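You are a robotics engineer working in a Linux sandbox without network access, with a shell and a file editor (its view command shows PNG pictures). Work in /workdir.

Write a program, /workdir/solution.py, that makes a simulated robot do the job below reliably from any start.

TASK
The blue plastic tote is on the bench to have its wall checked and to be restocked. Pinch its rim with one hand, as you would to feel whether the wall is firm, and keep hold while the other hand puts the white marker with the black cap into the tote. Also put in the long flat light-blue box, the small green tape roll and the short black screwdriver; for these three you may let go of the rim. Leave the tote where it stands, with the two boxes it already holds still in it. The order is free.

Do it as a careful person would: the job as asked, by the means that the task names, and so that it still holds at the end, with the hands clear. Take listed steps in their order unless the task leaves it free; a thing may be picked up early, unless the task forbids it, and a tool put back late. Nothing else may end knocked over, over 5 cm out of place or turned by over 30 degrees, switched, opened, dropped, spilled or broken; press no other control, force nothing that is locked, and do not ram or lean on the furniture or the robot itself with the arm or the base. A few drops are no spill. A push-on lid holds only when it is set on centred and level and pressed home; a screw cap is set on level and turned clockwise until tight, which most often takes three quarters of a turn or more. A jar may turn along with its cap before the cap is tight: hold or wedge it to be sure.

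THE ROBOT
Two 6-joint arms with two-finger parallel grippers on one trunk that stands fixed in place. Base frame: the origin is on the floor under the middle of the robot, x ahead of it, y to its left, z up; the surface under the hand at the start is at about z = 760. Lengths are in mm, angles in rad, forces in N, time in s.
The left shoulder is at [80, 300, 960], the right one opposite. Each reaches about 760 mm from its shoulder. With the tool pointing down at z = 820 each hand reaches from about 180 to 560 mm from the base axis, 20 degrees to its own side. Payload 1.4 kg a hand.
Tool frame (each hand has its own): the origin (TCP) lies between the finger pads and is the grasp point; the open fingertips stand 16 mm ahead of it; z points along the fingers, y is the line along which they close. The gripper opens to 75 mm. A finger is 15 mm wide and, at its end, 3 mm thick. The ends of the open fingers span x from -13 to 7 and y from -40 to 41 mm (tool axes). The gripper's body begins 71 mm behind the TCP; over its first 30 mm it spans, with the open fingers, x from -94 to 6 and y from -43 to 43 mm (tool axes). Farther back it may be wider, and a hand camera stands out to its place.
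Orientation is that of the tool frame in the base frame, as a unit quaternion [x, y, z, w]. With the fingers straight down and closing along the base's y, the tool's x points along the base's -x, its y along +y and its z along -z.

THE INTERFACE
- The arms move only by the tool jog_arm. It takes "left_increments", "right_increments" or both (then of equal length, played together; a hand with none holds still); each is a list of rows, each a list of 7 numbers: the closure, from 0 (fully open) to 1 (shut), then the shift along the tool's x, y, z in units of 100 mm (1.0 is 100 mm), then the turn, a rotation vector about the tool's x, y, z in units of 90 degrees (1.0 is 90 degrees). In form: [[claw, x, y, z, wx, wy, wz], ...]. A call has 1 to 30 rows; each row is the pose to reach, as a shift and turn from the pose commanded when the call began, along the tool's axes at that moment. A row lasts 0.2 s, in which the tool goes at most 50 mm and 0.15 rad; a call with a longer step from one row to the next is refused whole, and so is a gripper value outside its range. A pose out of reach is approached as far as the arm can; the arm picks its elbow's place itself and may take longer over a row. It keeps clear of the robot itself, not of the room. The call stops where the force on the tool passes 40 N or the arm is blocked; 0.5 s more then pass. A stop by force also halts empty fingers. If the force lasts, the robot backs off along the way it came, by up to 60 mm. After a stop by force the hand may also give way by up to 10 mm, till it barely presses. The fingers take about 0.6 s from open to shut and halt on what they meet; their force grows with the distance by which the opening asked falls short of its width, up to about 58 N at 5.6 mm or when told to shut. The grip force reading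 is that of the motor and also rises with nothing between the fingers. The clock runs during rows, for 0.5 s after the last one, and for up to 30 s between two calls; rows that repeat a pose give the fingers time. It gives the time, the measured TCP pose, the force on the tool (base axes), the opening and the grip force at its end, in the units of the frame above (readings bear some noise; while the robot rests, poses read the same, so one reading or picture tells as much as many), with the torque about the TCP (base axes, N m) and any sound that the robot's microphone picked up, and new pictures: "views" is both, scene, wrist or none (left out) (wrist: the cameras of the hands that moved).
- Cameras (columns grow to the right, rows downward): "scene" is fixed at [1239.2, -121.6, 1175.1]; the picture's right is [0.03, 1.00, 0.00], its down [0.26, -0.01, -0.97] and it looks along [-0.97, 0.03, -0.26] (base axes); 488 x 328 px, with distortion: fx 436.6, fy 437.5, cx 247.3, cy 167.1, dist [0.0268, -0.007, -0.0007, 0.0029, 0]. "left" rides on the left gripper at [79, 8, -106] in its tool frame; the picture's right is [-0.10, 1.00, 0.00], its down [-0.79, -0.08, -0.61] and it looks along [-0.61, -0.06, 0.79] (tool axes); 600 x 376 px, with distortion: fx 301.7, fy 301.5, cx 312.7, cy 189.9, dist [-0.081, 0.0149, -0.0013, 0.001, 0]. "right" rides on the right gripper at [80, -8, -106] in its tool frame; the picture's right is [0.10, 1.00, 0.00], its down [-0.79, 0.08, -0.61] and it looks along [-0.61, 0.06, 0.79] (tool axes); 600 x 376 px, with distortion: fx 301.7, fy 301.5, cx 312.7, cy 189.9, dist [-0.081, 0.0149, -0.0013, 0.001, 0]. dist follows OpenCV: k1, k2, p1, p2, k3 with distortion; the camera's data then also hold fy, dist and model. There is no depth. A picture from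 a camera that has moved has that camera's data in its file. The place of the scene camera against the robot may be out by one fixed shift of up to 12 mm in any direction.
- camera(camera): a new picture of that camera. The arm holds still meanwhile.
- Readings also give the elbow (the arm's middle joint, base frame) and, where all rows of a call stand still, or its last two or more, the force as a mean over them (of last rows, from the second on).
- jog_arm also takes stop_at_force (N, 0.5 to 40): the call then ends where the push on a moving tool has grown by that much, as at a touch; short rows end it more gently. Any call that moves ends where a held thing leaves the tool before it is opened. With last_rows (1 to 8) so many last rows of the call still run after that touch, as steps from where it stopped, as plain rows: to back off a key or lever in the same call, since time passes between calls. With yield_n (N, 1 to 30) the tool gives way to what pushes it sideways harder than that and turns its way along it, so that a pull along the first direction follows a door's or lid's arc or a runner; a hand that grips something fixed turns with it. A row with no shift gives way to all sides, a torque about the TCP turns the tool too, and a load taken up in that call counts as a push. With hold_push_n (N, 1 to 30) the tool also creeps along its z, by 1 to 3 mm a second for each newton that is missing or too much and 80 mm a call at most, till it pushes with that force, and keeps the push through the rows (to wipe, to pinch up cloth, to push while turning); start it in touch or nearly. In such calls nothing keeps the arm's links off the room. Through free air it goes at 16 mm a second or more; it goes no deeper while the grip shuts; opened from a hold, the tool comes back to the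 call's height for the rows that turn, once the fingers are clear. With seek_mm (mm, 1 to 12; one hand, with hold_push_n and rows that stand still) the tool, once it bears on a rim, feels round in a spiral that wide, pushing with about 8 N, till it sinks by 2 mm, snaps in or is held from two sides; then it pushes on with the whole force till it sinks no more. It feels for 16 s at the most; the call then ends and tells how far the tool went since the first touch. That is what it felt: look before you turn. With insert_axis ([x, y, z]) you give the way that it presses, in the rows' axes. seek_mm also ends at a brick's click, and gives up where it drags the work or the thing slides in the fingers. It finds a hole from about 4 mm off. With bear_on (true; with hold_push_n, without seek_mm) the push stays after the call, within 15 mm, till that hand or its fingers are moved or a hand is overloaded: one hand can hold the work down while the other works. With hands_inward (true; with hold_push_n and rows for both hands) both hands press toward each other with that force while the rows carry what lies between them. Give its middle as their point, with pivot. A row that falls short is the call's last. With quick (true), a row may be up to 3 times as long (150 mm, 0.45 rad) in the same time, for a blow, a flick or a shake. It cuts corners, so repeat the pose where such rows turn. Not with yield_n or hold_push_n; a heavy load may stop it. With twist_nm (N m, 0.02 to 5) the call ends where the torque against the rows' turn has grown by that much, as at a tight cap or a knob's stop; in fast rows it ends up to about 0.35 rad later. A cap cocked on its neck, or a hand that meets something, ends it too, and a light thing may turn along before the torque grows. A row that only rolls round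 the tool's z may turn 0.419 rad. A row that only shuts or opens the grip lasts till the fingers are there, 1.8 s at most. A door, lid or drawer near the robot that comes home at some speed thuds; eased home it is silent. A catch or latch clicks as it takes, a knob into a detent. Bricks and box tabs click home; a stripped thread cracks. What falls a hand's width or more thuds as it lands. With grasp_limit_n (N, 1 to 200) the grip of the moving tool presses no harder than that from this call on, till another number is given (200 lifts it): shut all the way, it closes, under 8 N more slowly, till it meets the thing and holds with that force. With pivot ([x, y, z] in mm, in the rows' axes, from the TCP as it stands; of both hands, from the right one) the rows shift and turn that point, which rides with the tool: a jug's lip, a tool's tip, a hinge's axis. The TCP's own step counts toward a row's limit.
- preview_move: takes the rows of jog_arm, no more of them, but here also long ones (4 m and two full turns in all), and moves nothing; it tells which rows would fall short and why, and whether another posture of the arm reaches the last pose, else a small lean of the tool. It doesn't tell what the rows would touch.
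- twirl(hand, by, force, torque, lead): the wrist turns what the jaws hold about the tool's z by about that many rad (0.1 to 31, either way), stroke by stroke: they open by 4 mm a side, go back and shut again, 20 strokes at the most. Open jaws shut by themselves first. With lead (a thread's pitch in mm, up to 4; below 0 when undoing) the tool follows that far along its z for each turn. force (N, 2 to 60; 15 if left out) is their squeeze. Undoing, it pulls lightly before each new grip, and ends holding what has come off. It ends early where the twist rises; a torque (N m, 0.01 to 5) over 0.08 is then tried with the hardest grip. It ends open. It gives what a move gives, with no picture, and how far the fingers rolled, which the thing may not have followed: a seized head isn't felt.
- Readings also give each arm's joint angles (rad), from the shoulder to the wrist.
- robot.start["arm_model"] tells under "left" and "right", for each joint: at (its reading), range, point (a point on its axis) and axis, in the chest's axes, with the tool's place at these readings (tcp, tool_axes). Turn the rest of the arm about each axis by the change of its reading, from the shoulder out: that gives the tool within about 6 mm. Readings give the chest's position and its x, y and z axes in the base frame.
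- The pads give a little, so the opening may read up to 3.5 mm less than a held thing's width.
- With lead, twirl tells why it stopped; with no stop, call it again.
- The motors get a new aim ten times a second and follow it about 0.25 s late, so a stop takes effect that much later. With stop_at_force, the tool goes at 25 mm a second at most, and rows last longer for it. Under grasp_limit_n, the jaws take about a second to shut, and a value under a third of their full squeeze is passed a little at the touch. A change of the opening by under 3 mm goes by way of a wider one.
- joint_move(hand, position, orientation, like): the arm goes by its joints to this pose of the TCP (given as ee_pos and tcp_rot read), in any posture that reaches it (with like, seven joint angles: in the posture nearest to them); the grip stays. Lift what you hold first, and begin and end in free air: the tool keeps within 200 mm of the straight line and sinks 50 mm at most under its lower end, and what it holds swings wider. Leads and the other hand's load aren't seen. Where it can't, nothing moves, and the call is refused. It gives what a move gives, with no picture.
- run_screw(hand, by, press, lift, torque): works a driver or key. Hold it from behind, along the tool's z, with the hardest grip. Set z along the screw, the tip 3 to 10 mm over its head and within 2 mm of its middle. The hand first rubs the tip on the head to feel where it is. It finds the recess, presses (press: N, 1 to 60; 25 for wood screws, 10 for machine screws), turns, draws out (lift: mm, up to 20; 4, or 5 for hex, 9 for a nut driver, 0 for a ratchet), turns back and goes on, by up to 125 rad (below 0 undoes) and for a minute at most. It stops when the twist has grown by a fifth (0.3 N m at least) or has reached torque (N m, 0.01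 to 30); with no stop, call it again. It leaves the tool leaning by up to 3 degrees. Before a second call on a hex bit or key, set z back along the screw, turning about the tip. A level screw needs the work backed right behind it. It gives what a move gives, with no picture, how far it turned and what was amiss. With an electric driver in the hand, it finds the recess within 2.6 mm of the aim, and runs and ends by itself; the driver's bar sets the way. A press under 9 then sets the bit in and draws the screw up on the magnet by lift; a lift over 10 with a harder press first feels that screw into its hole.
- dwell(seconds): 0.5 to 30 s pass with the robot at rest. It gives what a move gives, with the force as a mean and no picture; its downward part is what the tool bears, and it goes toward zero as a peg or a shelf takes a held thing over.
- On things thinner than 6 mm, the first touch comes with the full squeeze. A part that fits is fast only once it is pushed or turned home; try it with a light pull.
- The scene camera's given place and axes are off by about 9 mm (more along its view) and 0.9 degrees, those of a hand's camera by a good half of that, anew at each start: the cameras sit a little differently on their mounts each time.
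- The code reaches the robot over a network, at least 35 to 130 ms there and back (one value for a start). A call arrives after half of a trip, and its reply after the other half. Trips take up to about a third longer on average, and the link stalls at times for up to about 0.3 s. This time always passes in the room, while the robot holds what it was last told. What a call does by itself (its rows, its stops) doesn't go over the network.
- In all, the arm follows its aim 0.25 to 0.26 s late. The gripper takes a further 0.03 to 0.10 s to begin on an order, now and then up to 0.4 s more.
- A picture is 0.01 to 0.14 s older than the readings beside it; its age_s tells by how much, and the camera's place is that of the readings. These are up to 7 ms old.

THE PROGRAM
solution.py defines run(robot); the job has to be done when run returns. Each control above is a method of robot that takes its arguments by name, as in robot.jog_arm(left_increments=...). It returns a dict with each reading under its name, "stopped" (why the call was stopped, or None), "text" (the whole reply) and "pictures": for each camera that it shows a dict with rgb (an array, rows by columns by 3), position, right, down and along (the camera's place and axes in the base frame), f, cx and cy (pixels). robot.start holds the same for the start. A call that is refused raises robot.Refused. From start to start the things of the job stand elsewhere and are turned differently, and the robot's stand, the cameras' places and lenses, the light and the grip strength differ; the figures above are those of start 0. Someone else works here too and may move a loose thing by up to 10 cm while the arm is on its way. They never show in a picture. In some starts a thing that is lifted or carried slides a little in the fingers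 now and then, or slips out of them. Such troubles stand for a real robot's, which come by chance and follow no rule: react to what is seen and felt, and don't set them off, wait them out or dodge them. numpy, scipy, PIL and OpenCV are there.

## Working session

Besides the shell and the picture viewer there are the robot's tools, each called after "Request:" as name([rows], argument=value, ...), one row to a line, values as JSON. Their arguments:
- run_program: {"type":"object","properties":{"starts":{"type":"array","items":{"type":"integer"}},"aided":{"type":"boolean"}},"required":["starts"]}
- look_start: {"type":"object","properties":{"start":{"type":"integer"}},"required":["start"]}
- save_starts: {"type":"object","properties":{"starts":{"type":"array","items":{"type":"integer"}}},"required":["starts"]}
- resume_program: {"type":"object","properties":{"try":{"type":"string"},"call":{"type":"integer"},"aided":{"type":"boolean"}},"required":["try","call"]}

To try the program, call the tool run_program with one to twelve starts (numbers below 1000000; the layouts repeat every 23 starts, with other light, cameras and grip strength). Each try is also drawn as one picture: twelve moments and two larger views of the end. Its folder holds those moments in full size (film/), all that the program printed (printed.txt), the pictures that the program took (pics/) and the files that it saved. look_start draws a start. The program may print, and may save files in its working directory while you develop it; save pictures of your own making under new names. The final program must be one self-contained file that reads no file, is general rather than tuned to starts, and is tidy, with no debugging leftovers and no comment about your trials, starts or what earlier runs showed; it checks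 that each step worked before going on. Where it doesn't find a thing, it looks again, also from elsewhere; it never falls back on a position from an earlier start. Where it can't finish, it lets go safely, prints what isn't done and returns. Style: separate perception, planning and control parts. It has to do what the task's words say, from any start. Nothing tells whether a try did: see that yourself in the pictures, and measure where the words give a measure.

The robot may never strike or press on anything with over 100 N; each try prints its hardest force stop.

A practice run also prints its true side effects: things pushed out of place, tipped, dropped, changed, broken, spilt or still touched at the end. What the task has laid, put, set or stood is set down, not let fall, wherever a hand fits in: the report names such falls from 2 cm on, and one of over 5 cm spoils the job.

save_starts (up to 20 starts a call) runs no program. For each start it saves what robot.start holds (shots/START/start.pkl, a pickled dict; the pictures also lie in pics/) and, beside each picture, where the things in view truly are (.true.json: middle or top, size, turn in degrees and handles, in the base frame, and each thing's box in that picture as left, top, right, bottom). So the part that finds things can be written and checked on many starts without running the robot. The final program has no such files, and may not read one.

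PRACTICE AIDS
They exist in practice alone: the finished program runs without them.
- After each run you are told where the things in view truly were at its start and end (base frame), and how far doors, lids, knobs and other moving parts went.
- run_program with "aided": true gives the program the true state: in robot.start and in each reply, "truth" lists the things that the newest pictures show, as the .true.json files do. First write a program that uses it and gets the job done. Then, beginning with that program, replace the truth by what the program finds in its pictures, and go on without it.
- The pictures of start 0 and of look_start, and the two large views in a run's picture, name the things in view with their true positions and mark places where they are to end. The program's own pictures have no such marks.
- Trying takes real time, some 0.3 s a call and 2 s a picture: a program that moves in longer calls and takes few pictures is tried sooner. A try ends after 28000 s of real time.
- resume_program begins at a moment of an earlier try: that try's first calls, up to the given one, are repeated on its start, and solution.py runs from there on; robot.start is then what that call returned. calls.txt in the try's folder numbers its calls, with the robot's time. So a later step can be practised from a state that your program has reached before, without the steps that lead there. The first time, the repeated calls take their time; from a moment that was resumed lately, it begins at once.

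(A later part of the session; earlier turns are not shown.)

View /workdir/dev/sheet0.png

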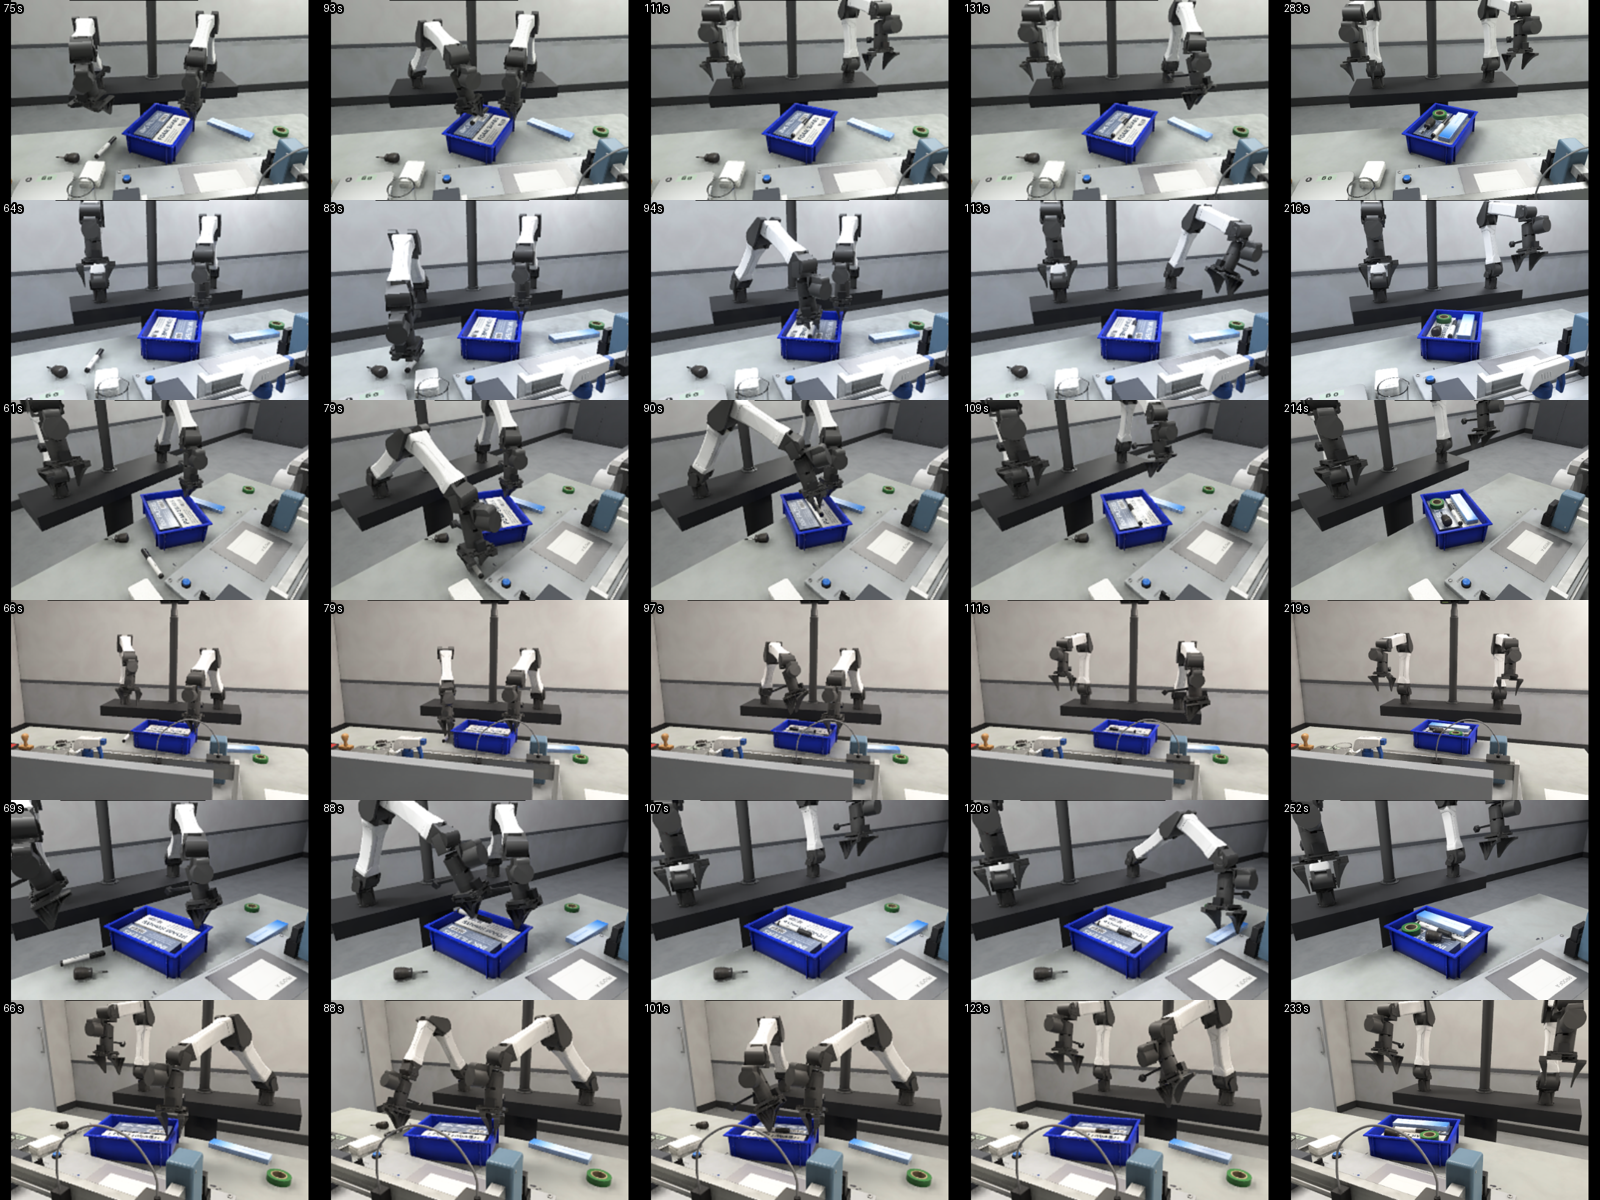

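View /workdir/dev/sheet1.png

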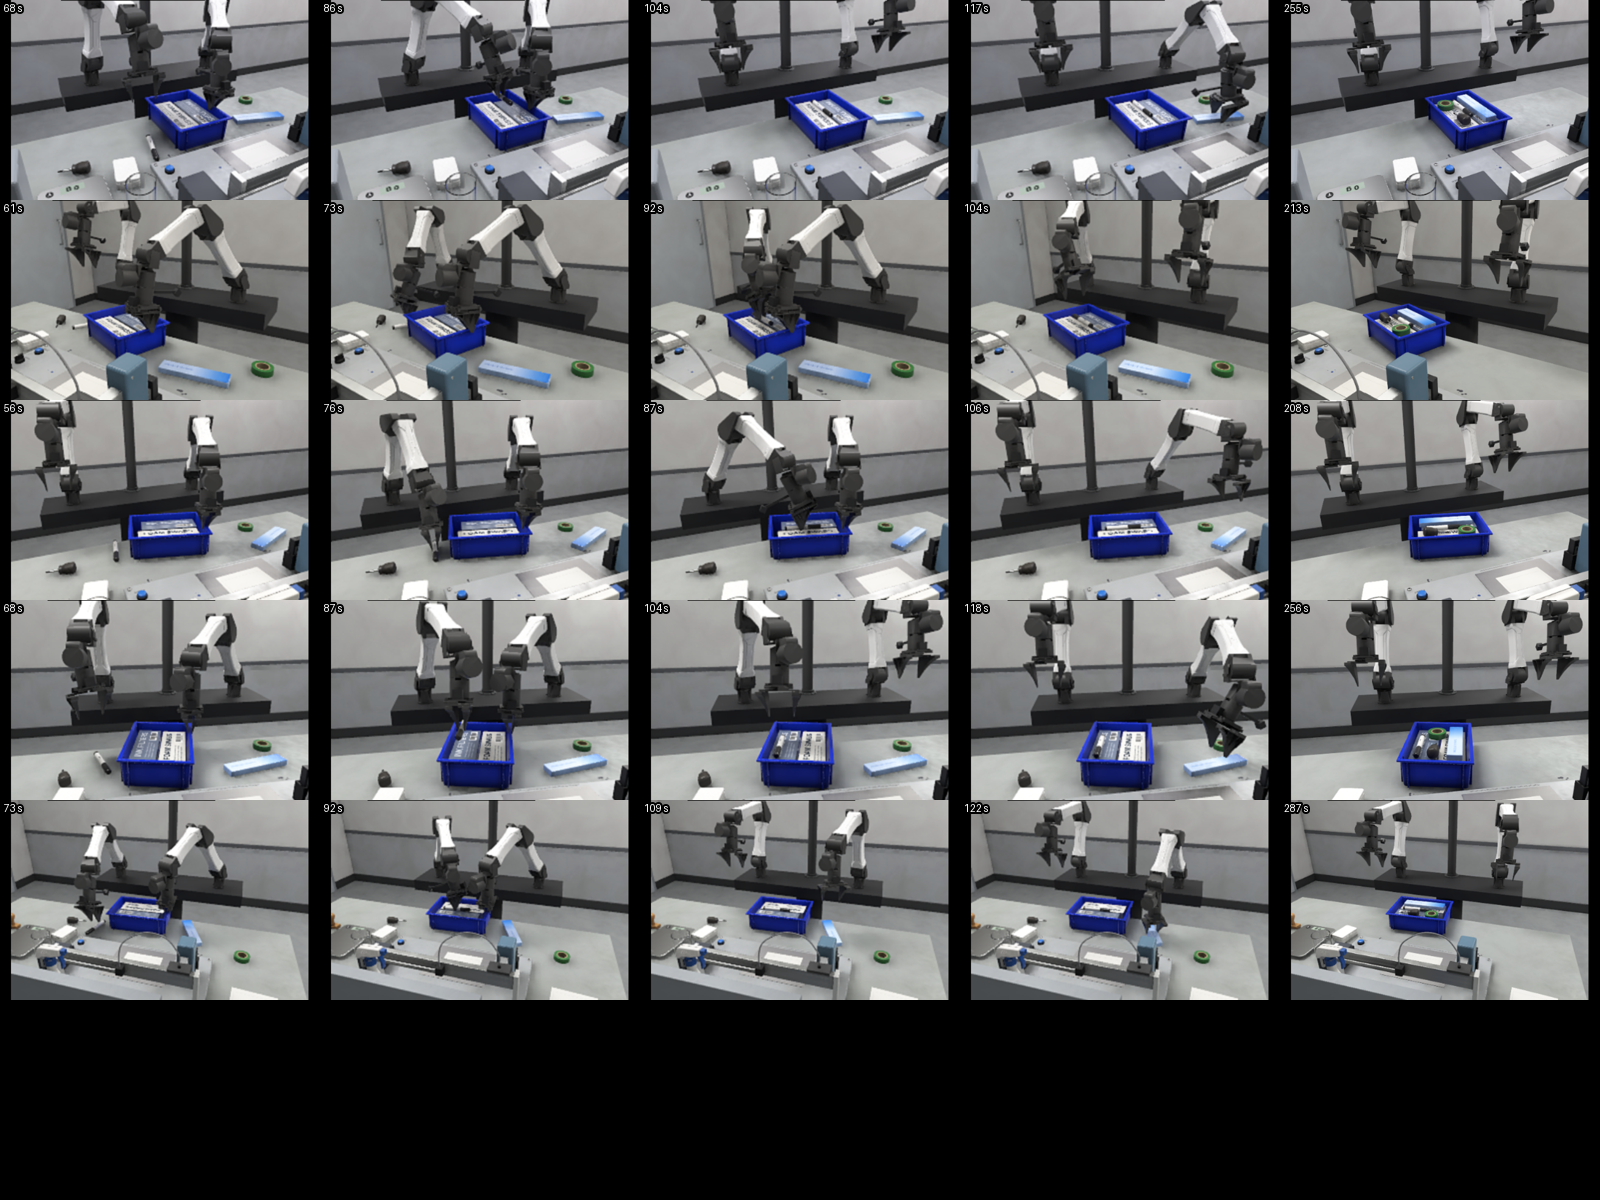

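```bash
cd /workdir && cmp solution.py runs/042_start622/solution.py && sed -n 1,470p solution.py
```

```text
"""Restock the blue tote.

One hand pinches the tote's rim while the other lays the marker inside; then the long box,
the tape roll and the screwdriver are laid beside it, on the two boxes that the tote holds.

Parts: geometry, models, perception, planning, control. Lengths are in mm and angles in rad.
A pose is a 4 x 4 matrix; most helpers also take stacks of poses.
"""
from dataclasses import dataclass
from itertools import product
from typing import Callable, NamedTuple

import cv2
import numpy as np
from scipy.spatial.distance import cdist
from scipy.spatial.transform import Rotation


# ======================================================================================
# Geometry
# ======================================================================================

X, Y, Z = np.eye(3)
DEG = np.pi / 180
DOWN = np.diag([-1.0, 1.0, -1.0, 1.0])


def shift(offset):
    offset = np.asarray(offset, float)
    pose = np.tile(np.eye(4), offset.shape[:-1] + (1, 1))
    pose[..., :3, 3] = offset
    return pose


def spin(rotvec):
    rotvec = np.array(rotvec, float)
    pose = shift(0 * rotvec)
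    matrix = Rotation.from_rotvec(rotvec.reshape(-1, 3)).as_matrix()
    pose[..., :3, :3] = matrix.reshape(rotvec.shape[:-1] + (3, 3))
    return pose


def turn(axis, angle):
    return spin(np.multiply.outer(angle, axis))


def twist(six):
    """The pose with this shift and rotation vector."""
    return shift(six[..., :3]) @ spin(six[..., 3:])


def untwist(pose):
    rotvec = Rotation.from_matrix(pose[..., :3, :3].reshape(-1, 3, 3)).as_rotvec()
    return np.concatenate([place_of(pose), rotvec.reshape(pose.shape[:-2] + (3,))], -1)


def inverse(pose):
    return np.linalg.inv(pose)


def place_of(pose):
    return pose[..., :3, 3]


def apply(pose, points):
    return points @ np.swapaxes(pose[..., :3, :3], -1, -2) + pose[..., None, :3, 3]


def lying(x, y, z, yaw):
    """The pose of something level."""
    return shift(np.stack(np.broadcast_arrays(x, y, z), -1)) @ turn(Z, yaw)


def yaw_of(pose):
    return np.arctan2(pose[..., 1, 0], pose[..., 0, 0])


def raised(pose, height):
    return shift(np.multiply.outer(height, Z)) @ pose


def at_height(pose, z):
    return raised(pose, z - pose[..., 2, 3])


def apart(a, b):
    """Distance and angle between two poses."""
    six = untwist(inverse(a) @ b)
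    return norm(six[..., :3]), norm(six[..., 3:])


def norm(vector):
    return np.linalg.norm(vector, axis=-1)


def unit(vector):
    return vector / (norm(vector)[..., None] + 1e-12)


def dot(a, b):
    return np.sum(a * b, -1)


def ramp(value, low, high):
    return np.clip((value - low) / (high - low), 0, 1)


def grid(*axes):
    """Every combination of the given values, one a row."""
    return np.array(list(product(*axes)), float)


def circle(radius, heights, count=48):
    return np.array([(radius * np.cos(a), radius * np.sin(a), z)
                     for z in heights for a in np.arange(count) * 2 * np.pi / count])


def lathe(profile, axis_height, slope=0.0):
    """Points on a turned shape along x; the profile lists (x, radius)."""
    return np.array([(x, y, axis_height + slope * x + z)
                     for x, radius in profile for y, z, _ in circle(radius, [0], 24)])


def tagged(points, value):
    """The points with one more column: a radius, or an expected colour value."""
    return np.c_[points, np.full(len(points), float(value))]


def moved(pose, spheres):
    centres = apply(pose, spheres[..., :3])
    return np.concatenate([centres, np.broadcast_to(spheres[..., 3:], centres[..., :1].shape)], -1)


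# ======================================================================================
# Models: the robot
# ======================================================================================

SIDES = {"left": 1, "right": -1}
OTHER = {"left": "right", "right": "left"}
FULL_GAP = 75.0
CAMERA_MOUNTS = {
    "left": shift([79.4, 7.7, -105.5]) @ spin(np.array([-28.44, -31.37, 91.78]) * DEG),
    "right": shift([79.6, -7.9, -105.3]) @ spin(np.array([-30.57, -27.72, 81.09]) * DEG),
}
# Cross-sections of a finger from its tip back: z, x of its back edge, thickness.
FINGER_SECTIONS = [(16, -4, 2.5), (-11.5, -32, 7.9), (-42, -74, 20.8), (-49, -94, 24.5),
                   (-66, -94, 25)]
FINGER_FRONT = 7.0


def finger_piece(index, gap, sign):
    """Corners of the piece of one finger between two of its cross-sections."""
    return np.vstack([grid([back, FINGER_FRONT], [gap / 2, gap / 2 + thickness], [z])
                      for z, back, thickness in FINGER_SECTIONS[index:index + 2]]) * [1, sign, 1]


def fingertips(gap):
    return np.vstack([finger_piece(0, gap, sign)[:4] for sign in (-1, 1)])


def finger_spheres(gap):
    rows = [(14, 2, (5, -2)), (2, 3, (4, -5, -14)), (-11, 4.5, (3, -12, -28)),
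            (-26, 7.5, (0, -21, -42)), (-42, 11, (-3, -35, -66)), (-57, 13, (-5, -44, -83))]
    return np.vstack([tagged(grid(xs, [gap / 2 + r, -gap / 2 - r], [z]), r) for z, r, xs in rows])


PALM_SPHERES = np.vstack([tagged(grid([-8, -44, -80], [-36, 0, 36], [-73]), 17),
                          [(-44, 0, -110, 32), (-44, 0, -166, 34), (88, 0, -118, 27),
                           (40, 0, -115, 20)]])


class Posture:
    """Where the joints of an arm lie, elbow up, when its tool has the given pose(s)."""

    UPPER_ARM, FOREARM, WRIST_LINK = 264.0, 252.0, 74.0
    STRETCH = 502.0     # from shoulder to wrist; a straighter arm follows its commands badly
    BEND, SWIVEL = 81.0, 118.0      # degrees; well short of the wrist's limits
    WRIST_IN_TOOL = np.array([[-44.0, 0.0, -166.3]])
    BEAM = np.array([160.0, 910.0])         # front and top of the trunk's beam
    COLUMN = np.array([55.0, 1020.0])       # radius and top of the arm's foot

    def __init__(self, side, tool):
        self.tool = tool
        self.base = np.array([60.0, 300.0 * SIDES[side], 960.0])
        self.wrist = apply(tool, self.WRIST_IN_TOOL)[..., 0, :]
        self.outward = unit((self.wrist - self.base) * [1, 1, 0])
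        self.across = np.cross(Z, self.outward)
        self.along = tool[..., :3, 2]
        hanging = unit(self.along - dot(self.along, self.across)[..., None] * self.across)
        self.nose = np.cross(hanging, self.across)
        self.shoulder = self.base + 20 * self.outward
        self.knuckle = self.wrist - self.WRIST_LINK * hanging
        span = norm(self.knuckle - self.shoulder)
        cosine = (self.UPPER_ARM ** 2 + span ** 2 - self.FOREARM ** 2) / (2 * self.UPPER_ARM * span)
        rise = self._rise(self.knuckle - self.shoulder) + np.arccos(np.clip(cosine, -1, 1))
        self.elbow = self.shoulder + self.UPPER_ARM * (np.cos(rise)[..., None] * self.outward
                                                       + np.sin(rise)[..., None] * Z)
        bend = self._rise(self.knuckle - self.elbow) - self._rise(hanging) - 13.75 * DEG
        back = -tool[..., :3, 0]
        self.swivel = np.arctan2(dot(np.cross(back, self.nose), self.along), dot(back, self.nose))
        self.heading = np.arctan2(self.outward[..., 1], self.outward[..., 0]) + self.swivel
        # What is left before a joint's limit or the robot's body, in mm or the like.
        self.reach_slack = np.min([self.STRETCH - span, 2 * (self.BEND - np.abs(bend) / DEG),
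                                   self._room_from_body()], 0)
        self.slack = np.minimum(self.reach_slack, 2 * (self.SWIVEL - np.abs(self.swivel) / DEG))

    def _room_from_body(self):
        palm = apply(self.tool, PALM_SPHERES[:, :3])
        radial = np.stack([norm((palm - self.base)[..., :2]), palm[..., 2]], -1)
        room = np.minimum(norm(np.maximum(palm[..., ::2] - self.BEAM, 0)),
                          norm(np.maximum(radial - self.COLUMN, 0)))
        return (room - PALM_SPHERES[:, 3]).min(-1)

    def _rise(self, vector):
        return np.arctan2(vector[..., 2], dot(vector, self.outward))

    def nudged(self, angles):
        """The tool's pose after small turns of the six joints."""
        joints = [(Z, self.base), (self.across, self.shoulder), (self.across, self.elbow),
                  (self.across, self.knuckle), (self.nose, self.wrist), (self.along, self.wrist)]
        tcp = place_of(self.tool)
        turns = [angles[..., i, None] * axis for i, (axis, _) in enumerate(joints)]
        step = sum(np.cross(w, tcp - point) for w, (_, point) in zip(turns, joints))
        return shift(tcp + step) @ spin(sum(turns)) @ shift(-tcp) @ self.tool

    def spheres(self, gap):
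        """Spheres round the hand and the forearm."""
        links = [self.wrist + 60 * self.nose]
        links += [self.knuckle + (self.elbow - self.knuckle) * t for t in np.linspace(0, 1, 5)]
        links = np.stack(links, -2)
        links = np.concatenate([links, np.full(links[..., :1].shape, 40.0)], -1)
        hand = moved(self.tool, np.vstack([finger_spheres(gap), PALM_SPHERES]))
        return np.concatenate([hand, links], -2)


# ======================================================================================
# Models: the things
# Each has its origin on the surface that it lies on and its x along its length.
# ======================================================================================

TABLE_Z = 760.0
RIM_OUTER, RIM_INNER = np.array([104.0, 142.0]), np.array([92.0, 130.0])
RIM_HEIGHT, RIM_WIDTH = 88.0, 12.0
STOCK_HEIGHT = 66.0     # the tops of the two boxes in the tote; their joint runs along its y
STOCK_Z = TABLE_Z + STOCK_HEIGHT
SQUARE = (90 * DEG, -90 * DEG)
ALL_ROUND = tuple(np.arange(0, 360, 30) * DEG)


# Colour cues, from colours in which the bench is (1, 1, 1).
def blueness(c):
    return ramp((c[..., 2] - np.maximum(c[..., 0], c[..., 1])) / (c[..., 2] + 0.05), 0.2, 0.5)


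def greenness(c):
    return ramp((c[..., 1] - np.maximum(c[..., 0], c[..., 2])) / (c[..., 1] + 0.05), 0.05, 0.3)


def not_green(c):
    return -greenness(c)


def brightness(c):
    return 2 * c.mean(-1)


def darkness(c):
    return -np.log(c.max(-1) + 0.05)


def sky_blueness(c):
    return 2 * (c[..., 2] + np.minimum(c[..., 2], c[..., 1]) - c[..., 0])


def blue_tinge(c):
    return ramp((c[..., 2] - c[..., 0]) / (c[..., 2] + 0.05), 0, 0.2)


class Part(NamedTuple):
    """A convex piece: the cue is higher inside its outline. Without a cue it only hides others."""
    points: np.ndarray
    cue: Callable = None
    hidden_by: tuple = ()
    roughness: float = 0.3      # how far the true outline may be from the model's
    contrast: float = 0.0       # the least by which the cue falls across the outline
    excuse: float = -np.inf     # the outline may be lost in shade, where the cue beyond is under this


@dataclass(frozen=True, eq=False)
class Thing:
    name: str
    parts: list
    cue: Callable
    probes: np.ndarray          # points on and round it, each with the cue expected there
    search_yaws: np.ndarray
    tinge: Callable = None      # a further cue, which must be high somewhere on it
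    spheres: np.ndarray = None
    width: float = 0.0          # between the fingers
    opening: float = FULL_GAP   # of the fingers before they close on it
    grip_height: float = 0.0
    grip_places: tuple = (0,)
    round: bool = False
    max_roll: float = 8 * DEG   # about its length, when it is set down
    spot_yaws: tuple = ALL_ROUND
    push_ways: tuple = ALL_ROUND

    @property
    def points(self):
        return np.vstack([part.points for part in self.parts])

    @property
    def length(self):
        return 2 * norm(self.points[:, :2]).max()

    @property
    def height(self):
        return self.points[:, 2].max()


def _frame(half_x, half_y, z, step):
    xs = np.linspace(-half_x, half_x, int(2 * half_x / step) + 2)
    ys = np.linspace(-half_y, half_y, int(2 * half_y / step) + 2)
    return np.vstack([grid(xs, [-half_y, half_y], [z]), grid([-half_x, half_x], ys[1:-1], [z])])


TOTE = Thing(
    "blue tote",
    parts=[Part(grid([-104, 104], [-142, 142], [84, 88]), blueness, (1,), contrast=0.4),
           Part(grid([-95, 95], [-133, 133], [0, 84]), blueness, (0,), 1.0, 0.4, excuse=0.6)],
    cue=blueness,
    probes=np.vstack([tagged(_frame(97, 135, 88, 45), 1), tagged(_frame(113, 151, 88, 70), 0.1),
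                      tagged(_frame(60, 75, 66, 70), 0)]),
    search_yaws=np.arange(0, 180, 4) * DEG)

MARKER = Thing(
    "marker",
    parts=[Part(lathe([(20, 9), (67.5, 8.5)], 9), darkness, (2,), 0.8),
           Part(lathe([(-67.5, 8), (-61, 8)], 9), darkness, (2,)),
           Part(lathe([(-61, 8.5), (20, 8.5)], 9), brightness, (0, 1))],
    cue=brightness,
    probes=np.vstack([tagged(grid([-65, 30, 37, 44, 51, 58], [0], [9]), 0.7),
                      tagged(grid([-50, -40, -12, -3, 6], [0], [9]), 2.7),
                      tagged(grid([-45, 0, 30, 55], [-20, 20], [9]), 1.8),
                      tagged(grid([-80, 80], [0], [9]), 1.8)]),
    search_yaws=np.arange(0, 360, 6) * DEG,
    spheres=tagged(grid(np.linspace(-59, 59, 7), [0], [9]), 9),
    width=17, opening=42, grip_height=9, grip_places=(0, -20, 10), max_roll=24 * DEG,
    spot_yaws=SQUARE)

BOX = Thing(
    "light-blue box",
    parts=[Part(grid([-102.5, 102.5], [-23, 23], [20]), sky_blueness),
           Part(grid([-102.5, 102.5], [-23, 23], [0, 20]), sky_blueness, (0,), excuse=2.5)],
    cue=sky_blueness,
    probes=np.vstack([tagged(grid([-92, -62, -32], [-14, 14], [20]), 2.8),
                      tagged(grid([0, 32, 62, 92], [-14, 14], [20]), 3.2),
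                      tagged(_frame(114, 34, 20, 36), 1.8)]),
    search_yaws=np.arange(0, 360, 6) * DEG,
    tinge=blue_tinge,
    spheres=tagged(grid(np.linspace(-92, 92, 8), [-12, 12], [10]), 12),
    width=46, opening=66, grip_height=10, grip_places=(0, -25, 25), spot_yaws=SQUARE)

TAPE = Thing(
    "tape roll",
    parts=[Part(circle(31, [0, 19]), greenness), Part(circle(20, [19]), not_green)],
    cue=greenness,
    probes=np.vstack([tagged(circle(26, [19], 12), 1), tagged(circle(10, [19], 4), 0),
                      tagged(circle(43, [10], 12), 0)]),
    search_yaws=np.zeros(1),
    spheres=tagged(circle(21, [10], 10), 10.5),
    width=62, grip_height=10, round=True)

SCREWDRIVER = Thing(
    "screwdriver",
    parts=[Part(lathe([(-47.5, 10), (-44, 16), (-36, 17.5), (-22, 17), (-7, 13.3)], 13.5, -0.07),
                darkness, (1,), 0.8),
           Part(lathe([(-8, 12.5), (-3, 13.3), (1, 13.3), (3, 11.3)], 13.5, -0.07),
                darkness, (0,), 0.6),
           Part(lathe([(31, 2.7), (43, 2.7), (47.5, 1)], 13.5, -0.07), darkness, (0, 1), 0.4)],
    cue=darkness,
    probes=np.vstack([tagged(grid([-39, -28, -17, -6], [-8, 8], [15]), 1.0),
                      tagged(grid([35, 41], [0], [11]), 0.8),
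                      tagged(grid([-38, -10], [-27, 27], [15]), 0.1),
                      tagged(grid([16, 36], [-12, 12], [11]), 0.1),
                      tagged(grid([-59, 56], [-6, 6], [13]), 0.1)]),
    search_yaws=np.arange(0, 360, 10) * DEG,
    spheres=np.vstack([tagged(grid([-32, -12], [0], [16]), 18),
                       tagged(grid([15, 30, 44], [0], [11]), 4)]),
    width=35, opening=60, grip_height=15.5, grip_places=(-27,), max_roll=24 * DEG)

# A box that has slipped from the fingers may come to stand on its narrow side.
BOX_ON_EDGE = Thing(
    "light-blue box on its edge",
    parts=[Part(grid([-102.5, 102.5], [-10, 10], [0, 46]), sky_blueness)],
    cue=blue_tinge,
    probes=np.vstack([tagged(grid([-92, -62, -32, 0, 32, 62, 92], [0], [15, 35]), 1),
                      tagged(_frame(116, 44, 23, 36), 0)]),
    search_yaws=np.arange(0, 180, 6) * DEG,
    spheres=tagged(grid(np.linspace(-92, 92, 11), [0], [38]), 11),
    width=20, push_ways=SQUARE)

GOODS = (MARKER, BOX, TAPE, SCREWDRIVER)
UPENDED = {BOX: BOX_ON_EDGE}
LOOSE = GOODS + tuple(UPENDED.values())
THINGS = (TOTE,) + LOOSE


# ======================================================================================
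# Perception
# ======================================================================================


def sample(image, pixels):
    pixels = np.clip(pixels, -1e4, 1e4).astype(np.float32)
    return cv2.remap(image, pixels[..., 0], pixels[..., 1], cv2.INTER_LINEAR)


def balanced(rgb, bench_colour):
    """A picture's colours, scaled so that the bench is (1, 1, 1).

    In a bright picture little room is left above the bench's colour, so the highlights are
    stretched; green or blue that is burnt out counts as no less than the other channels.
    """
    levels = np.arange(256)[None, :, None]
    colours = levels / bench_colour
    colours += np.maximum(colours - 1, 0) * (0.33 / np.clip(255 / bench_colour - 1, 0.08, 0.33) - 1)
    image, burnt = (cv2.LUT(np.ascontiguousarray(rgb, np.uint8), np.float32(table))
                    for table in (colours, ramp(levels * [0, 1, 1], 247, 253)))
    return image + burnt * (np.max(cv2.split(image), 0)[..., None] - image)


class View:
    """A wrist picture in balanced colours, with a mask of its usable pixels."""

    def __init__(self, picture, bench_colour):
        self.picture = picture
        self.focus = picture["f"]
        self.image = balanced(picture["rgb"], bench_colour)
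        self.usable = np.zeros(self.image.shape[:2], np.float32)
        self.usable[2:-2, 2:-2] = 1

    def project(self, points):
        """Pixels of points given in the camera's frame."""
        p = self.picture
        depth = np.maximum(points[..., 2], 1)
        x, y = points[..., 0] / depth, points[..., 1] / depth
        r = x * x + y * y
        k1, k2, p1, p2, k3 = p["dist"]
        gain = 1 + r * (k1 + r * (k2 + r * k3))
        return np.stack([p["f"] * (x * gain + 2 * p1 * x * y + p2 * (r + 2 * x * x)) + p["cx"],
                         p["fy"] * (y * gain + p1 * (r + 2 * y * y) + 2 * p2 * x * y) + p["cy"]], -1)

    def frames(self, pixels):
        return ((pixels > 0) & (pixels < self.usable.shape[::-1])).all(-1)

    def sees(self, pixels):
        return sample(self.usable, pixels) > 0.99

    def outline(self, pose, points, step=4):
        """Points along the outline of a convex piece, their pixels and outward normals."""
        seen = apply(pose, points)
        flat = seen[:, :2] / np.maximum(seen[:, 2:], 10) * self.focus
        ring = cv2.convexHull(flat.astype(np.float32), returnPoints=False)[:, 0]
        ring = np.r_[ring, ring[0]]
        length = np.r_[0, np.cumsum(np.clip(norm(np.diff(flat[ring], axis=0)), 1e-6, 900))]
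        stations = np.arange(step / 2, max(length[-1], step), step)
        k = np.minimum(np.searchsorted(length, stations), len(ring) - 1) - 1
        edge = points[ring[k + 1]] - points[ring[k]]
        on_model = points[ring[k]] + edge * ((stations - length[k]) / np.diff(length)[k])[:, None]
        pixels = self.project(apply(pose, on_model))
```

```bash
cd /workdir && sed -n 471,960p solution.py
```

```text
        tangent = unit(self.project(apply(pose, on_model + 0.1 * unit(edge))) - pixels)
        return on_model, pixels, np.c_[tangent[:, 1], -tangent[:, 0]]

    def silhouette(self, pose, points, margin):
        mask = np.zeros(self.usable.shape, np.uint8)
        points = _ahead(apply(pose, points))
        if len(points):
            polygon = self.outline(np.eye(4), points, 12)[1]
            polygon *= np.minimum(1, 3000 / norm(polygon))[:, None]
            polygon = polygon.round().astype(np.int32)
            cv2.fillPoly(mask, [polygon], 1)
            cv2.polylines(mask, [polygon], True, 1, 2 * margin + 1)
        return mask > 0

    def cover(self, thing, pose, margin):
        return np.any([self.silhouette(pose, part.points, margin) for part in thing.parts], 0)

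    def hide_gripper(self, tool, gap):
        """Mask the camera's own hand; `tool` is its pose in the camera's frame."""
        pieces = [finger_piece(i, gap, sign) for i in range(4) for sign in (-1, 1)]
        for points in pieces + [grid([-94, 7], [-52, 52], [-63, -82])]:
            self.usable[self.silhouette(tool, points, 4)] = 0

    def hide_spheres(self, spheres):
        for sphere in spheres[spheres[:, 2] > 1.5 * spheres[:, 3] + 0.3 * norm(spheres[:, :2])]:
            size = 1.2 * self.focus * sphere[3] * norm(sphere[:3]) / sphere[2] ** 2
            cv2.circle(self.usable, self.project(sphere[:3]).round().astype(int).tolist(),
                       int(size) + 3, 0, -1)

    def edges(self, pixels, normals, part, reach):
        """Along each normal, the best edge across which the cue falls: offset and strength."""
        offsets = np.arange(-reach - 3, reach + 3.01, 0.5)
        line = pixels[:, None] + normals[:, None] * offsets[:, None]
        aside = normals[:, None, ::-1] * [-1, 1]
        colours = sum(sample(self.image, line + k * aside) for k in (-1, 0, 1)) / 3
        usable, value, offsets = self.sees(line), part.cue(colours), offsets[6:-6]
        slope = norm(colours[:, 8:-4] - colours[:, 4:-8])
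        fall = ramp(value[:, :-12] - value[:, 12:], part.contrast, 1)
        fall *= usable[:, :-12] & usable[:, 12:]
        peak = np.zeros(slope.shape, bool)
        peak[:, 1:-1] = (slope[:, 1:-1] >= slope[:, 2:]) & (slope[:, 1:-1] > slope[:, :-2])
        score = np.sqrt(slope) * fall * peak * np.exp(-0.5 * (offsets / reach) ** 2)
        rows, best = np.arange(len(score)), np.clip(score.argmax(1), 1, len(offsets) - 2)
        before, at, after = (slope[rows, best + k] for k in (-1, 0, 1))
        fraction = np.clip(0.5 * (before - after) / np.minimum(before - 2 * at + after, -1e-6), -1, 1)
        return offsets[best] + 0.5 * fraction, ramp(score[rows, best], 0.02, 0.2)

    def trace(self, pose, parts, reach):
        """Match the outlines of a model's parts to edges in the picture."""
        rows, total = [np.zeros((0, 10))], 0
        eye = place_of(inverse(pose))
        for index, part in enumerate(parts):
            if part.cue is None:
                continue
            on_model, pixels, normals = self.outline(pose, part.points)
            keep = apply(pose, on_model)[:, 2] > 20
            for other in (parts[i] for i in part.hidden_by):
                if other.cue in (part.cue, None) or not _in_front(part.points, other.points, eye):
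                    keep &= ~_covered(apply(pose, on_model), apply(pose, other.points),
                                      1.5 / self.focus)
            total += keep.sum()
            keep &= self.sees(np.stack([pixels - 5 * normals, pixels + 5 * normals])).all(0)
            if keep.any():
                on_model, pixels, normals = on_model[keep], pixels[keep], normals[keep]
                offset, strength = self.edges(pixels, normals, part, reach)
                found = pixels + normals * offset[:, None]
                due = part.cue(sample(self.image, (pixels + 5 * normals)[None])[0]) > part.excuse
                due &= self.frames(pixels + 15 * normals)
                rows.append(tagged(np.c_[on_model, found, normals, strength, due], index))
        rows = np.vstack(rows)
        return Trace(rows[:, :3], rows[:, 3:5], rows[:, 5:7], rows[:, 7], rows[:, 8] > 0,
                     rows[:, 9].astype(int), len(rows) / max(total, 1))


class Trace(NamedTuple):
    on_model: np.ndarray
    found: np.ndarray       # pixels of the edges
    normals: np.ndarray
    strength: np.ndarray
    due: np.ndarray         # whether there ought to be an edge
    part: np.ndarray
    in_view: float


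def _ahead(points, depth=15):
    """Cut off what lies behind the camera of a convex piece given in its frame."""
    behind, ahead = points[points[:, 2] < depth, None], points[points[:, 2] >= depth]
    share = (depth - behind[..., 2:]) / (ahead - behind)[..., 2:]
    return np.vstack([ahead, *(behind + share * (ahead - behind))])


def _in_front(points, neighbour, eye):
    """Whether the eye is on this piece's side of the joint with its neighbour."""
    toward = neighbour.mean(0) - points.mean(0)
    return eye @ toward < (points @ toward).max()


def _covered(points, cover, margin):
    """Which points fall within the outline of the convex `cover`, as the camera sees them."""
    points, cover = (p[:, :2] / np.maximum(p[:, 2:], 10) for p in (points, cover))
    ring = cover[cv2.convexHull(cover.astype(np.float32), returnPoints=False)[:, 0]]
    outward = unit((np.roll(ring, -1, 0) - ring)[:, ::-1] * [1, -1])
    return (points @ outward.T - dot(ring, outward) < margin).all(1)


class Fit(NamedTuple):
    pose: np.ndarray        # of the model, in the camera's frame
    offset: np.ndarray      # twist from that pose to where the edges alone would put it
    spread: np.ndarray      # covariance of that twist
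    support: float          # share of the visible outline that lies on an edge
    weakest: float          # the same, for the worst of the model's four sides
    in_view: float          # share of the outline that is visible

    @property
    def merit(self):
        return self.support * np.sqrt(self.weakest) * ramp(self.in_view, 0, 0.8)


def fit_outline(view, parts, guess, leeway, reach):
    """Move a model from the guessed pose, within the leeway, onto its edges in the picture.

    Besides the pose, each part may swell a little: for blur, and for the model's roughness.
    """
    leeway = np.asarray(leeway, float)
    steps = twist(np.vstack([np.zeros(6), np.diag(leeway * 1e-3)]))
    roughness = np.array([part.roughness for part in parts])
    pose, swell = guess, np.zeros(len(parts))
    for span in np.geomspace(max(reach, 3), 3, 5):
        trace = view.trace(pose, parts, span)
        if len(trace.found) < 8:
            return Fit(pose, np.zeros(6), np.eye(6), 0.0, 0.0, 0.0)
        slack = roughness[trace.part] * view.focus / apply(pose, trace.on_model)[:, 2]
        swell_slopes = np.eye(len(parts))[:, trace.part] * np.hypot(0.5, slack)
        noise = np.hypot(0.9, slack)
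        for scale in span / np.array([2, 3, 4]):
            misses = dot(view.project(apply(pose @ steps, trace.on_model)) - trace.found, trace.normals)
            miss = misses[0] + swell @ swell_slopes
            slopes = np.vstack([(misses[1:] - misses[0]) * 1e3, swell_slopes])
            weights = trace.strength / (1 + (miss / np.maximum(scale, noise)) ** 2) ** 2 / noise ** 2
            curvature, pull = slopes * weights / 2 @ slopes.T, slopes * weights / 2 @ miss
            strain = np.r_[untwist(inverse(guess) @ pose) / leeway, swell]
            step = -np.linalg.solve(curvature + np.eye(len(pull)), pull + strain)
            pose, swell = pose @ twist(step[:6] * leeway), swell + step[6:]
    # The same once more with next to no leeway prior, so that the filter gets the edges' word alone.
    prior = np.r_[np.full(6, 0.01), np.ones(len(parts))]
    spread = np.linalg.inv(curvature + np.diag(prior))
    offset = -spread @ (pull + np.r_[np.zeros(6), strain[6:]]) - step
    on_edge = (np.abs(miss) < 1.5 * noise) & (trace.strength > 0.2)
    amiss = ~on_edge & trace.due
    side = np.round(np.arctan2(slopes[1] / leeway[1], slopes[0] / leeway[0]) / (90 * DEG)) % 4
    judged = on_edge | amiss
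    weakest = min(1 - amiss[side == k].sum() / (judged[side == k].sum() + 2) for k in range(4))
    return Fit(pose, offset[:6] * leeway, spread[:6, :6] * np.outer(leeway, leeway),
               on_edge.sum() / (judged.sum() + 1), weakest, trace.in_view)


def likeness(view, thing, pose):
    """How well the colours on and round a thing at this pose agree with its own; 1 at best."""
    pixels = view.project(apply(pose, thing.probes[:, :3]))[None]
    colours, seen, expected = sample(view.image, pixels)[0], view.sees(pixels)[0], thing.probes[:, 3]
    error = (np.clip(thing.cue(colours), expected.min(), expected.max()) - expected) / np.ptp(expected)
    groups = [seen & (expected == value) for value in set(expected)]
    scores = [np.mean(1 / (1 + (3 * error[group]) ** 2)) if group.any() else 0.3 for group in groups]
    if thing.tinge:
        scores.append(thing.tinge(colours[seen & (expected > expected.min())]).max(initial=0.15))
    return min(scores)


def search(view, camera, thing, level, area, step=4.0):
    """Likely poses of a thing lying at the given height within (x0, x1, y0, y1), best first.

    For each place and yaw, the cue at the thing's probes is correlated with what is expected.
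    """
    pad = int(norm(thing.probes[:, :2]).max() / step) + 2
    xs, ys = (np.arange(low - pad * step, high + pad * step, step)
              for low, high in (area[:2], area[2:]))
    rows, cols = len(xs) - 2 * pad, len(ys) - 2 * pad
    cue, layers = thing.cue(view.image), {}
    for z in set(thing.probes[:, 2]):
        points = apply(inverse(camera), np.stack(np.broadcast_arrays(xs[:, None], ys, level + z), -1))
        pixels = view.project(points)
        seen = (view.sees(pixels) & (points[..., 2] > 20)).astype(np.float32)
        value = sample(cue, pixels) * seen
        layers[z] = np.stack([seen, value, value * value])
    floor = np.float32(0.1 * thing.probes[:, 3].var())
    scores = []
    for yaw in thing.search_yaws:
        cells = np.round(apply(turn(Z, yaw), thing.probes[:, :3])[:, :2] / step).astype(int) + pad
        sums = {value: np.zeros((3, rows, cols), np.float32) for value in thing.probes[:, 3].tolist()}
        for (i, j), (z, value) in zip(cells, thing.probes[:, 2:].tolist()):
            sums[value] += layers[z][:, i:i + rows, j:j + cols]
        count, total, square = sum(sums.values())
        count = np.maximum(count, 1)
        mean, expected = total / count, sum(v * s[0] for v, s in sums.items()) / count
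        joint = sum(v * s[1] for v, s in sums.items()) / count - mean * expected
        expected_spread = sum(v * v * s[0] for v, s in sums.items()) / count - expected ** 2
        score = joint / np.sqrt((expected_spread + floor) * (square / count - mean ** 2 + floor))
        scores.append(score * ramp(count / len(thing.probes), 0.0, 0.7))
    scores, found = np.array(scores), []
    while len(found) < 4 and scores.max() > 0.45:
        k, i, j = np.unravel_index(scores.argmax(), scores.shape)
        found.append(lying(xs[i + pad], ys[j + pad], level, thing.search_yaws[k]))
        scores[:, max(i - 6, 0):i + 7, max(j - 6, 0):j + 7] = 0
    return found


class World:
    """Kalman filter over where the things lie and how far each hand is from where it reads.

    A hand's error is a fixed offset of each joint plus some play that changes as it moves.
    """

    JOINT_OFFSETS = np.full(6, 1.5 * DEG)
    PLAY = np.array([3, 3, 3, 0.012, 0.012, 0.012])
    UNKNOWN = np.array([100, 100, 1.0])

    def __init__(self):
        self.slots = {side: np.arange(12) + 12 * i for i, side in enumerate(SIDES)}
        self.slots.update({thing: np.arange(3) + 24 + 3 * i for i, thing in enumerate(THINGS)})
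        spread = np.r_[np.tile(np.r_[self.JOINT_OFFSETS, self.PLAY], 2),
                       np.tile(self.UNKNOWN, len(THINGS))]
        self.state, self.covariance = np.zeros(len(spread)), np.diag(spread ** 2)
        self.levels = {}
        self.first_places = {}
        self.last_read = {}

    def knows(self, thing):
        return thing in self.levels

    def in_tote(self, thing):
        return self.levels.get(thing) == STOCK_Z

    def forget(self, thing):
        self.levels.pop(thing, None)

    def put(self, thing, pose, level):
        """Start the estimate of a thing anew. What lies in the tote is kept in the tote's frame."""
        slot = self.slots[thing]
        self.first_places.setdefault(thing, place_of(pose))
        if level == STOCK_Z:
            pose = inverse(self.pose(TOTE)) @ pose
        if thing is TOTE and np.cos(yaw_of(pose) - self.state[slot[2]]) < 0:
            pose = pose @ turn(Z, 180 * DEG)
        self.levels[thing] = level
        self.state[slot] = pose[0, 3], pose[1, 3], yaw_of(pose)
        self.covariance[slot, :] = self.covariance[:, slot] = 0
        self.covariance[slot, slot] = self.UNKNOWN ** 2

    def others(self, *things):
        """The loose things whose place is known, but for these."""
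        return [other for other in LOOSE if self.knows(other) and other not in things]

    def pose(self, thing, state=None):
        x, y, yaw = (self.state if state is None else state)[..., self.slots[thing]].T
        if self.in_tote(thing):
            return self.pose(TOTE, state) @ lying(x, y, STOCK_HEIGHT, yaw)
        return lying(x, y, TABLE_Z, yaw)

    def true_tool(self, side, read, state=None):
        error = (self.state if state is None else state)[..., self.slots[side]]
        return Posture(side, read).nudged(error[..., :6]) @ twist(error[..., 6:])

    def read_tool(self, side, true):
        """What the hand will read when it truly has this pose."""
        first = true @ inverse(self.true_tool(side, true)) @ true
        return first @ inverse(self.true_tool(side, first)) @ true

    def follow(self, side, read):
        """Note where a hand is now; the farther it has come, the less is known of its play."""
        distance, angle = apart(self.last_read.get(side, read), read)
        self.last_read[side] = read
        kept, slot = np.exp(-(distance + 200 * angle + 2) / 300), self.slots[side][6:]
        self.state[slot] *= kept
        self.covariance[slot, :] *= kept
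        self.covariance[:, slot] *= kept
        self.covariance[slot, slot] += (1 - kept ** 2) * self.PLAY ** 2

    def update(self, thing, shot, mount, fit):
        """Take in a sighting. One that doesn't agree with the estimate means the thing has moved."""
        state, covariance, surprise = self._weigh(thing, shot, mount, fit)
        if surprise > 30:
            self.put(thing, self.true_tool(shot.side, shot.read) @ mount @ fit.pose, self.levels[thing])
            state, covariance, surprise = self._weigh(thing, shot, mount, fit)
        if surprise <= 30:
            self.state, self.covariance = state, covariance

    def _weigh(self, thing, shot, mount, fit):
        sight = place_of(inverse(fit.pose))
        noise = fit.spread + np.diag(np.r_[0.7, 0.7, 1.0, np.full(3, 2.5 / thing.length)] ** 2)
        noise[:3, :3] += np.outer(sight, sight) / thing.length ** 2
        steps = np.vstack([np.zeros(len(self.state)), 1e-5 * np.eye(len(self.state))])
        state = self.state
        for _ in range(3):
            camera = self.true_tool(shot.side, shot.read, state + steps) @ mount
            expected = untwist(inverse(camera @ fit.pose) @ self.pose(thing, state + steps))
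            slopes = (expected[1:] - expected[0]).T / 1e-5
            news = fit.offset - expected[0] + slopes @ (state - self.state)
            weight = np.linalg.inv(slopes @ self.covariance @ slopes.T + noise)
            gain = self.covariance @ slopes.T @ weight
            state = self.state + gain @ news
        kept = np.eye(len(state)) - gain @ slopes
        return state, kept @ self.covariance @ kept.T + gain @ noise @ gain.T, news @ weight @ news


class Shot(NamedTuple):
    """A wrist picture, with what is needed to make sense of it."""
    side: str
    picture: dict
    read: np.ndarray
    gap: float
    other_arm: np.ndarray       # spheres


class Guess(NamedTuple):
    quality: float      # 1 at best
    thing: Thing
    pose: np.ndarray
    level: float
    shot: Shot

    def backs(self, other):
        """Whether this is a second picture's word for the other guess."""
        distance, _ = apart(self.pose, other.pose)
        aligned = self.thing.round or abs(np.sin(yaw_of(self.pose) - yaw_of(other.pose))) < 0.35
        return self.thing is other.thing and self.shot is not other.shot and distance < 30 and aligned


class Eyes:
    """Finds the things in wrist pictures and keeps the world up to date."""

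    BENCH_AREA = (280, 700, -680, 680)
    NUDGES = np.vstack([np.zeros(3), circle(14, [0], 6), circle(28, [0], 10)])
    # What a fit must have to count as a sighting: support, weakest side, share in view.
    STRICT, FAIR, LENIENT = (0.7, 0.6, 0.8), (0.55, 0.3, 0.3), (0.45, 0.0, 0.15)

    def __init__(self, world):
        self.world = world
        self.mounts = dict(CAMERA_MOUNTS)
        self.bench_colours = {}
        self.misses = []

    def calibrate(self, shots):
        """Learn the bench's colour, and from the fingers how the camera sits on its hand."""
        side, gap = shots[0].side, shots[0].gap
        tool = inverse(CAMERA_MOUNTS[side])
        bench = grid(np.arange(390, 580, 8), SIDES[side] * np.arange(180, 560, 8), [TABLE_Z])
        colours = []
        for shot in shots:
            view = View(shot.picture, np.ones(3))
            view.hide_gripper(tool, gap)
            pixels = view.project(apply(tool @ inverse(shot.read), bench))[None]
            colours.append(sample(view.image, pixels)[view.sees(pixels)])
        self.bench_colours[side] = np.median(np.vstack(colours), 0)
        brightest = np.max([shot.picture["rgb"] for shot in shots], 0)
        view = View({**shots[0].picture, "rgb": brightest}, self.bench_colours[side])
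        view.usable[270:] = 0
        fingers = []
        for sign in (-1, 1):
            tip = len(fingers)
            fingers += [Part(finger_piece(0, gap, sign), darkness, (tip + 1,)),
                        Part(finger_piece(1, gap, sign), darkness, (tip, tip + 2)),
                        Part(finger_piece(2, gap, sign))]
        for reach in (30, 8):
            tool = fit_outline(view, fingers, tool, [4, 4, 4, 0.006, 0.006, 0.006], reach).pose
        self.mounts[side] = inverse(tool)

    def guesses(self, shots, thing, level):
        """The places at this height that look like the thing in one of the pictures."""
        found = []
        for shot in shots:
            view, camera = self._view(shot, thing, level), self._camera(shot)
            for other in self.world.others(thing):
                view.usable[view.cover(other, inverse(camera) @ self.world.pose(other), 0)] = 0
            for pose in search(view, camera, thing, level, self._area(level)):
                fit = self._match(view, camera, thing, pose, self.NUDGES[:7 if thing is TOTE else 1])
                quality = fit.merit * np.sqrt(likeness(view, thing, fit.pose))
                found.append(Guess(quality, thing, camera @ fit.pose, level, shot))
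        return found

    def choose(self, guesses, bar):
        """The likeliest of the guesses whose quality passes the bar, or None.

        From afar, a thing may look much the same when it lies end for end or stands on its edge,
        so a guess that has failed before gives way to one that is nearly as good.
        """
        def credit(guess):
            backing = max((other.quality for other in guesses if other.backs(guess)), default=0)
            doubts = self.missed(guess.thing, guess.pose) + (guess.thing in UPENDED.values())
            return (guess.quality + 0.4 * min(backing, guess.quality)) * 0.78 ** doubts

        return max((guess for guess in guesses if guess.quality > bar), key=credit, default=None)

    def note_miss(self, thing):
        """Give up the place where a thing was thought to be."""
        self.misses.append((thing, self.world.pose(thing)))
        self.world.forget(thing)

    def missed(self, thing, pose):
        """How often the thing has been looked for in vain at this place."""
        return sum(other is thing and apart(pose, there)[0] < 25 for other, there in self.misses)

    def adopt(self, guess, shots):
        """Take a guess for the thing's place, and refine it in the pictures."""
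        self.world.put(guess.thing, guess.pose, guess.level)
        for shot in shots:
            self.track(shot, guess.thing, bystanders=())

    def track(self, shot, aim, bar=FAIR, bystanders=THINGS, load=None):
        """Bring the known things up to date, trying harder for the aim; tells whether that is seen."""
        self.world.follow(shot.side, shot.read)
        seen = []
        for thing in THINGS:
            if not (self.world.knows(thing) and (thing is aim or thing in bystanders)):
                continue
            view = self._view(shot, thing, self.world.levels[thing])
            if load:
                held = inverse(self.mounts[shot.side]) @ load.in_hand
                view.usable[view.cover(load.transfer.thing, held, 8)] = 0
            nudges = self.NUDGES if thing is aim and bar is self.FAIR else self.NUDGES[:1]
            fit = self._match(view, self._camera(shot), thing, self.world.pose(thing), nudges)
            if self._convincing(thing, fit, bar if thing is aim else self.STRICT):
                self.world.update(thing, shot, self.mounts[shot.side], fit)
                seen.append(thing)
        return aim in seen

    def hidden(self, shot, thing):
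        """Whether the tote or the fingers keep a loose thing from showing in this picture."""
        view = self._view(shot, thing, self.world.levels[thing])
        pose = inverse(self._camera(shot)) @ self.world.pose(thing)
        return thing is not TOTE and view.trace(pose, thing.parts, 3).in_view < 0.35

    def in_hand(self, shot, thing, guess):
        """The pose in the tool's frame of a held thing, which may have slid down from the guess."""
        view, mount = self._view(shot), self.mounts[shot.side]
        down = inverse(shot.read)[:3, :3] @ -Z * [1, 0, 1]
        pose, needed = guess, 0.5
        for slide in (0, 7, 14):
            fit = fit_outline(view, thing.parts, inverse(mount) @ shift(slide * down) @ guess,
                              [6, 0.5, 3, 0.01, 0.12, 0.02], 16)
            if fit.support > needed:
                pose, needed = mount @ fit.pose, 1.5 * fit.support
            needed = max(needed, 0.75)
        return pose

    def _camera(self, shot):
        return self.world.true_tool(shot.side, shot.read) @ self.mounts[shot.side]

    def _view(self, shot, thing=TOTE, level=TABLE_Z):
        """The picture, masked down to where a thing at this height could show."""
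        view = View(shot.picture, self.bench_colours[shot.side])
        to_camera = inverse(self._camera(shot))
        view.hide_gripper(inverse(self.mounts[shot.side]), shot.gap)
        view.hide_spheres(moved(to_camera, shot.other_arm))
        if thing is not TOTE and self.world.knows(TOTE):
            swollen = self.world.pose(TOTE) @ np.diag([1.02, 1.015, 1.01, 1])
            tote = view.cover(TOTE, to_camera @ swollen, 2)
            view.usable[tote if level == TABLE_Z else ~tote] = 0
        return view

    def _area(self, level):
        if level == TABLE_Z:
            return self.BENCH_AREA
        x, y, _ = place_of(self.world.pose(TOTE))
        return x - 150, x + 150, y - 150, y + 150

    @staticmethod
    def _match(view, camera, thing, pose, nudges):
        """Fit a thing's outline from this pose.

        While one of its sides is amiss, try from beside it, and at last from the best fit so far.
        """
        guess, best = inverse(camera) @ pose, None
        reach = np.clip(10 * view.focus / norm(place_of(guess)), 8, 20)
        for nudge in [*nudges, None]:
            start = best.pose if nudge is None else guess @ shift(nudge)
            fit = fit_outline(view, thing.parts, start, [12, 12, 8, 0.04, 0.04, 0.12], reach)
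            if best is None or fit.merit > 1.1 * best.merit:
                best = fit
            if best.weakest > 0.7 or best.in_view == 0:
                break
        return best

    @staticmethod
    def _convincing(thing, fit, bar):
        enough = 0.11 if thing is TOTE else bar[2]      # a corner of the tote will do
        return fit.support >= bar[0] and fit.weakest >= bar[1] and fit.in_view >= enough


# ======================================================================================
# Planning
```

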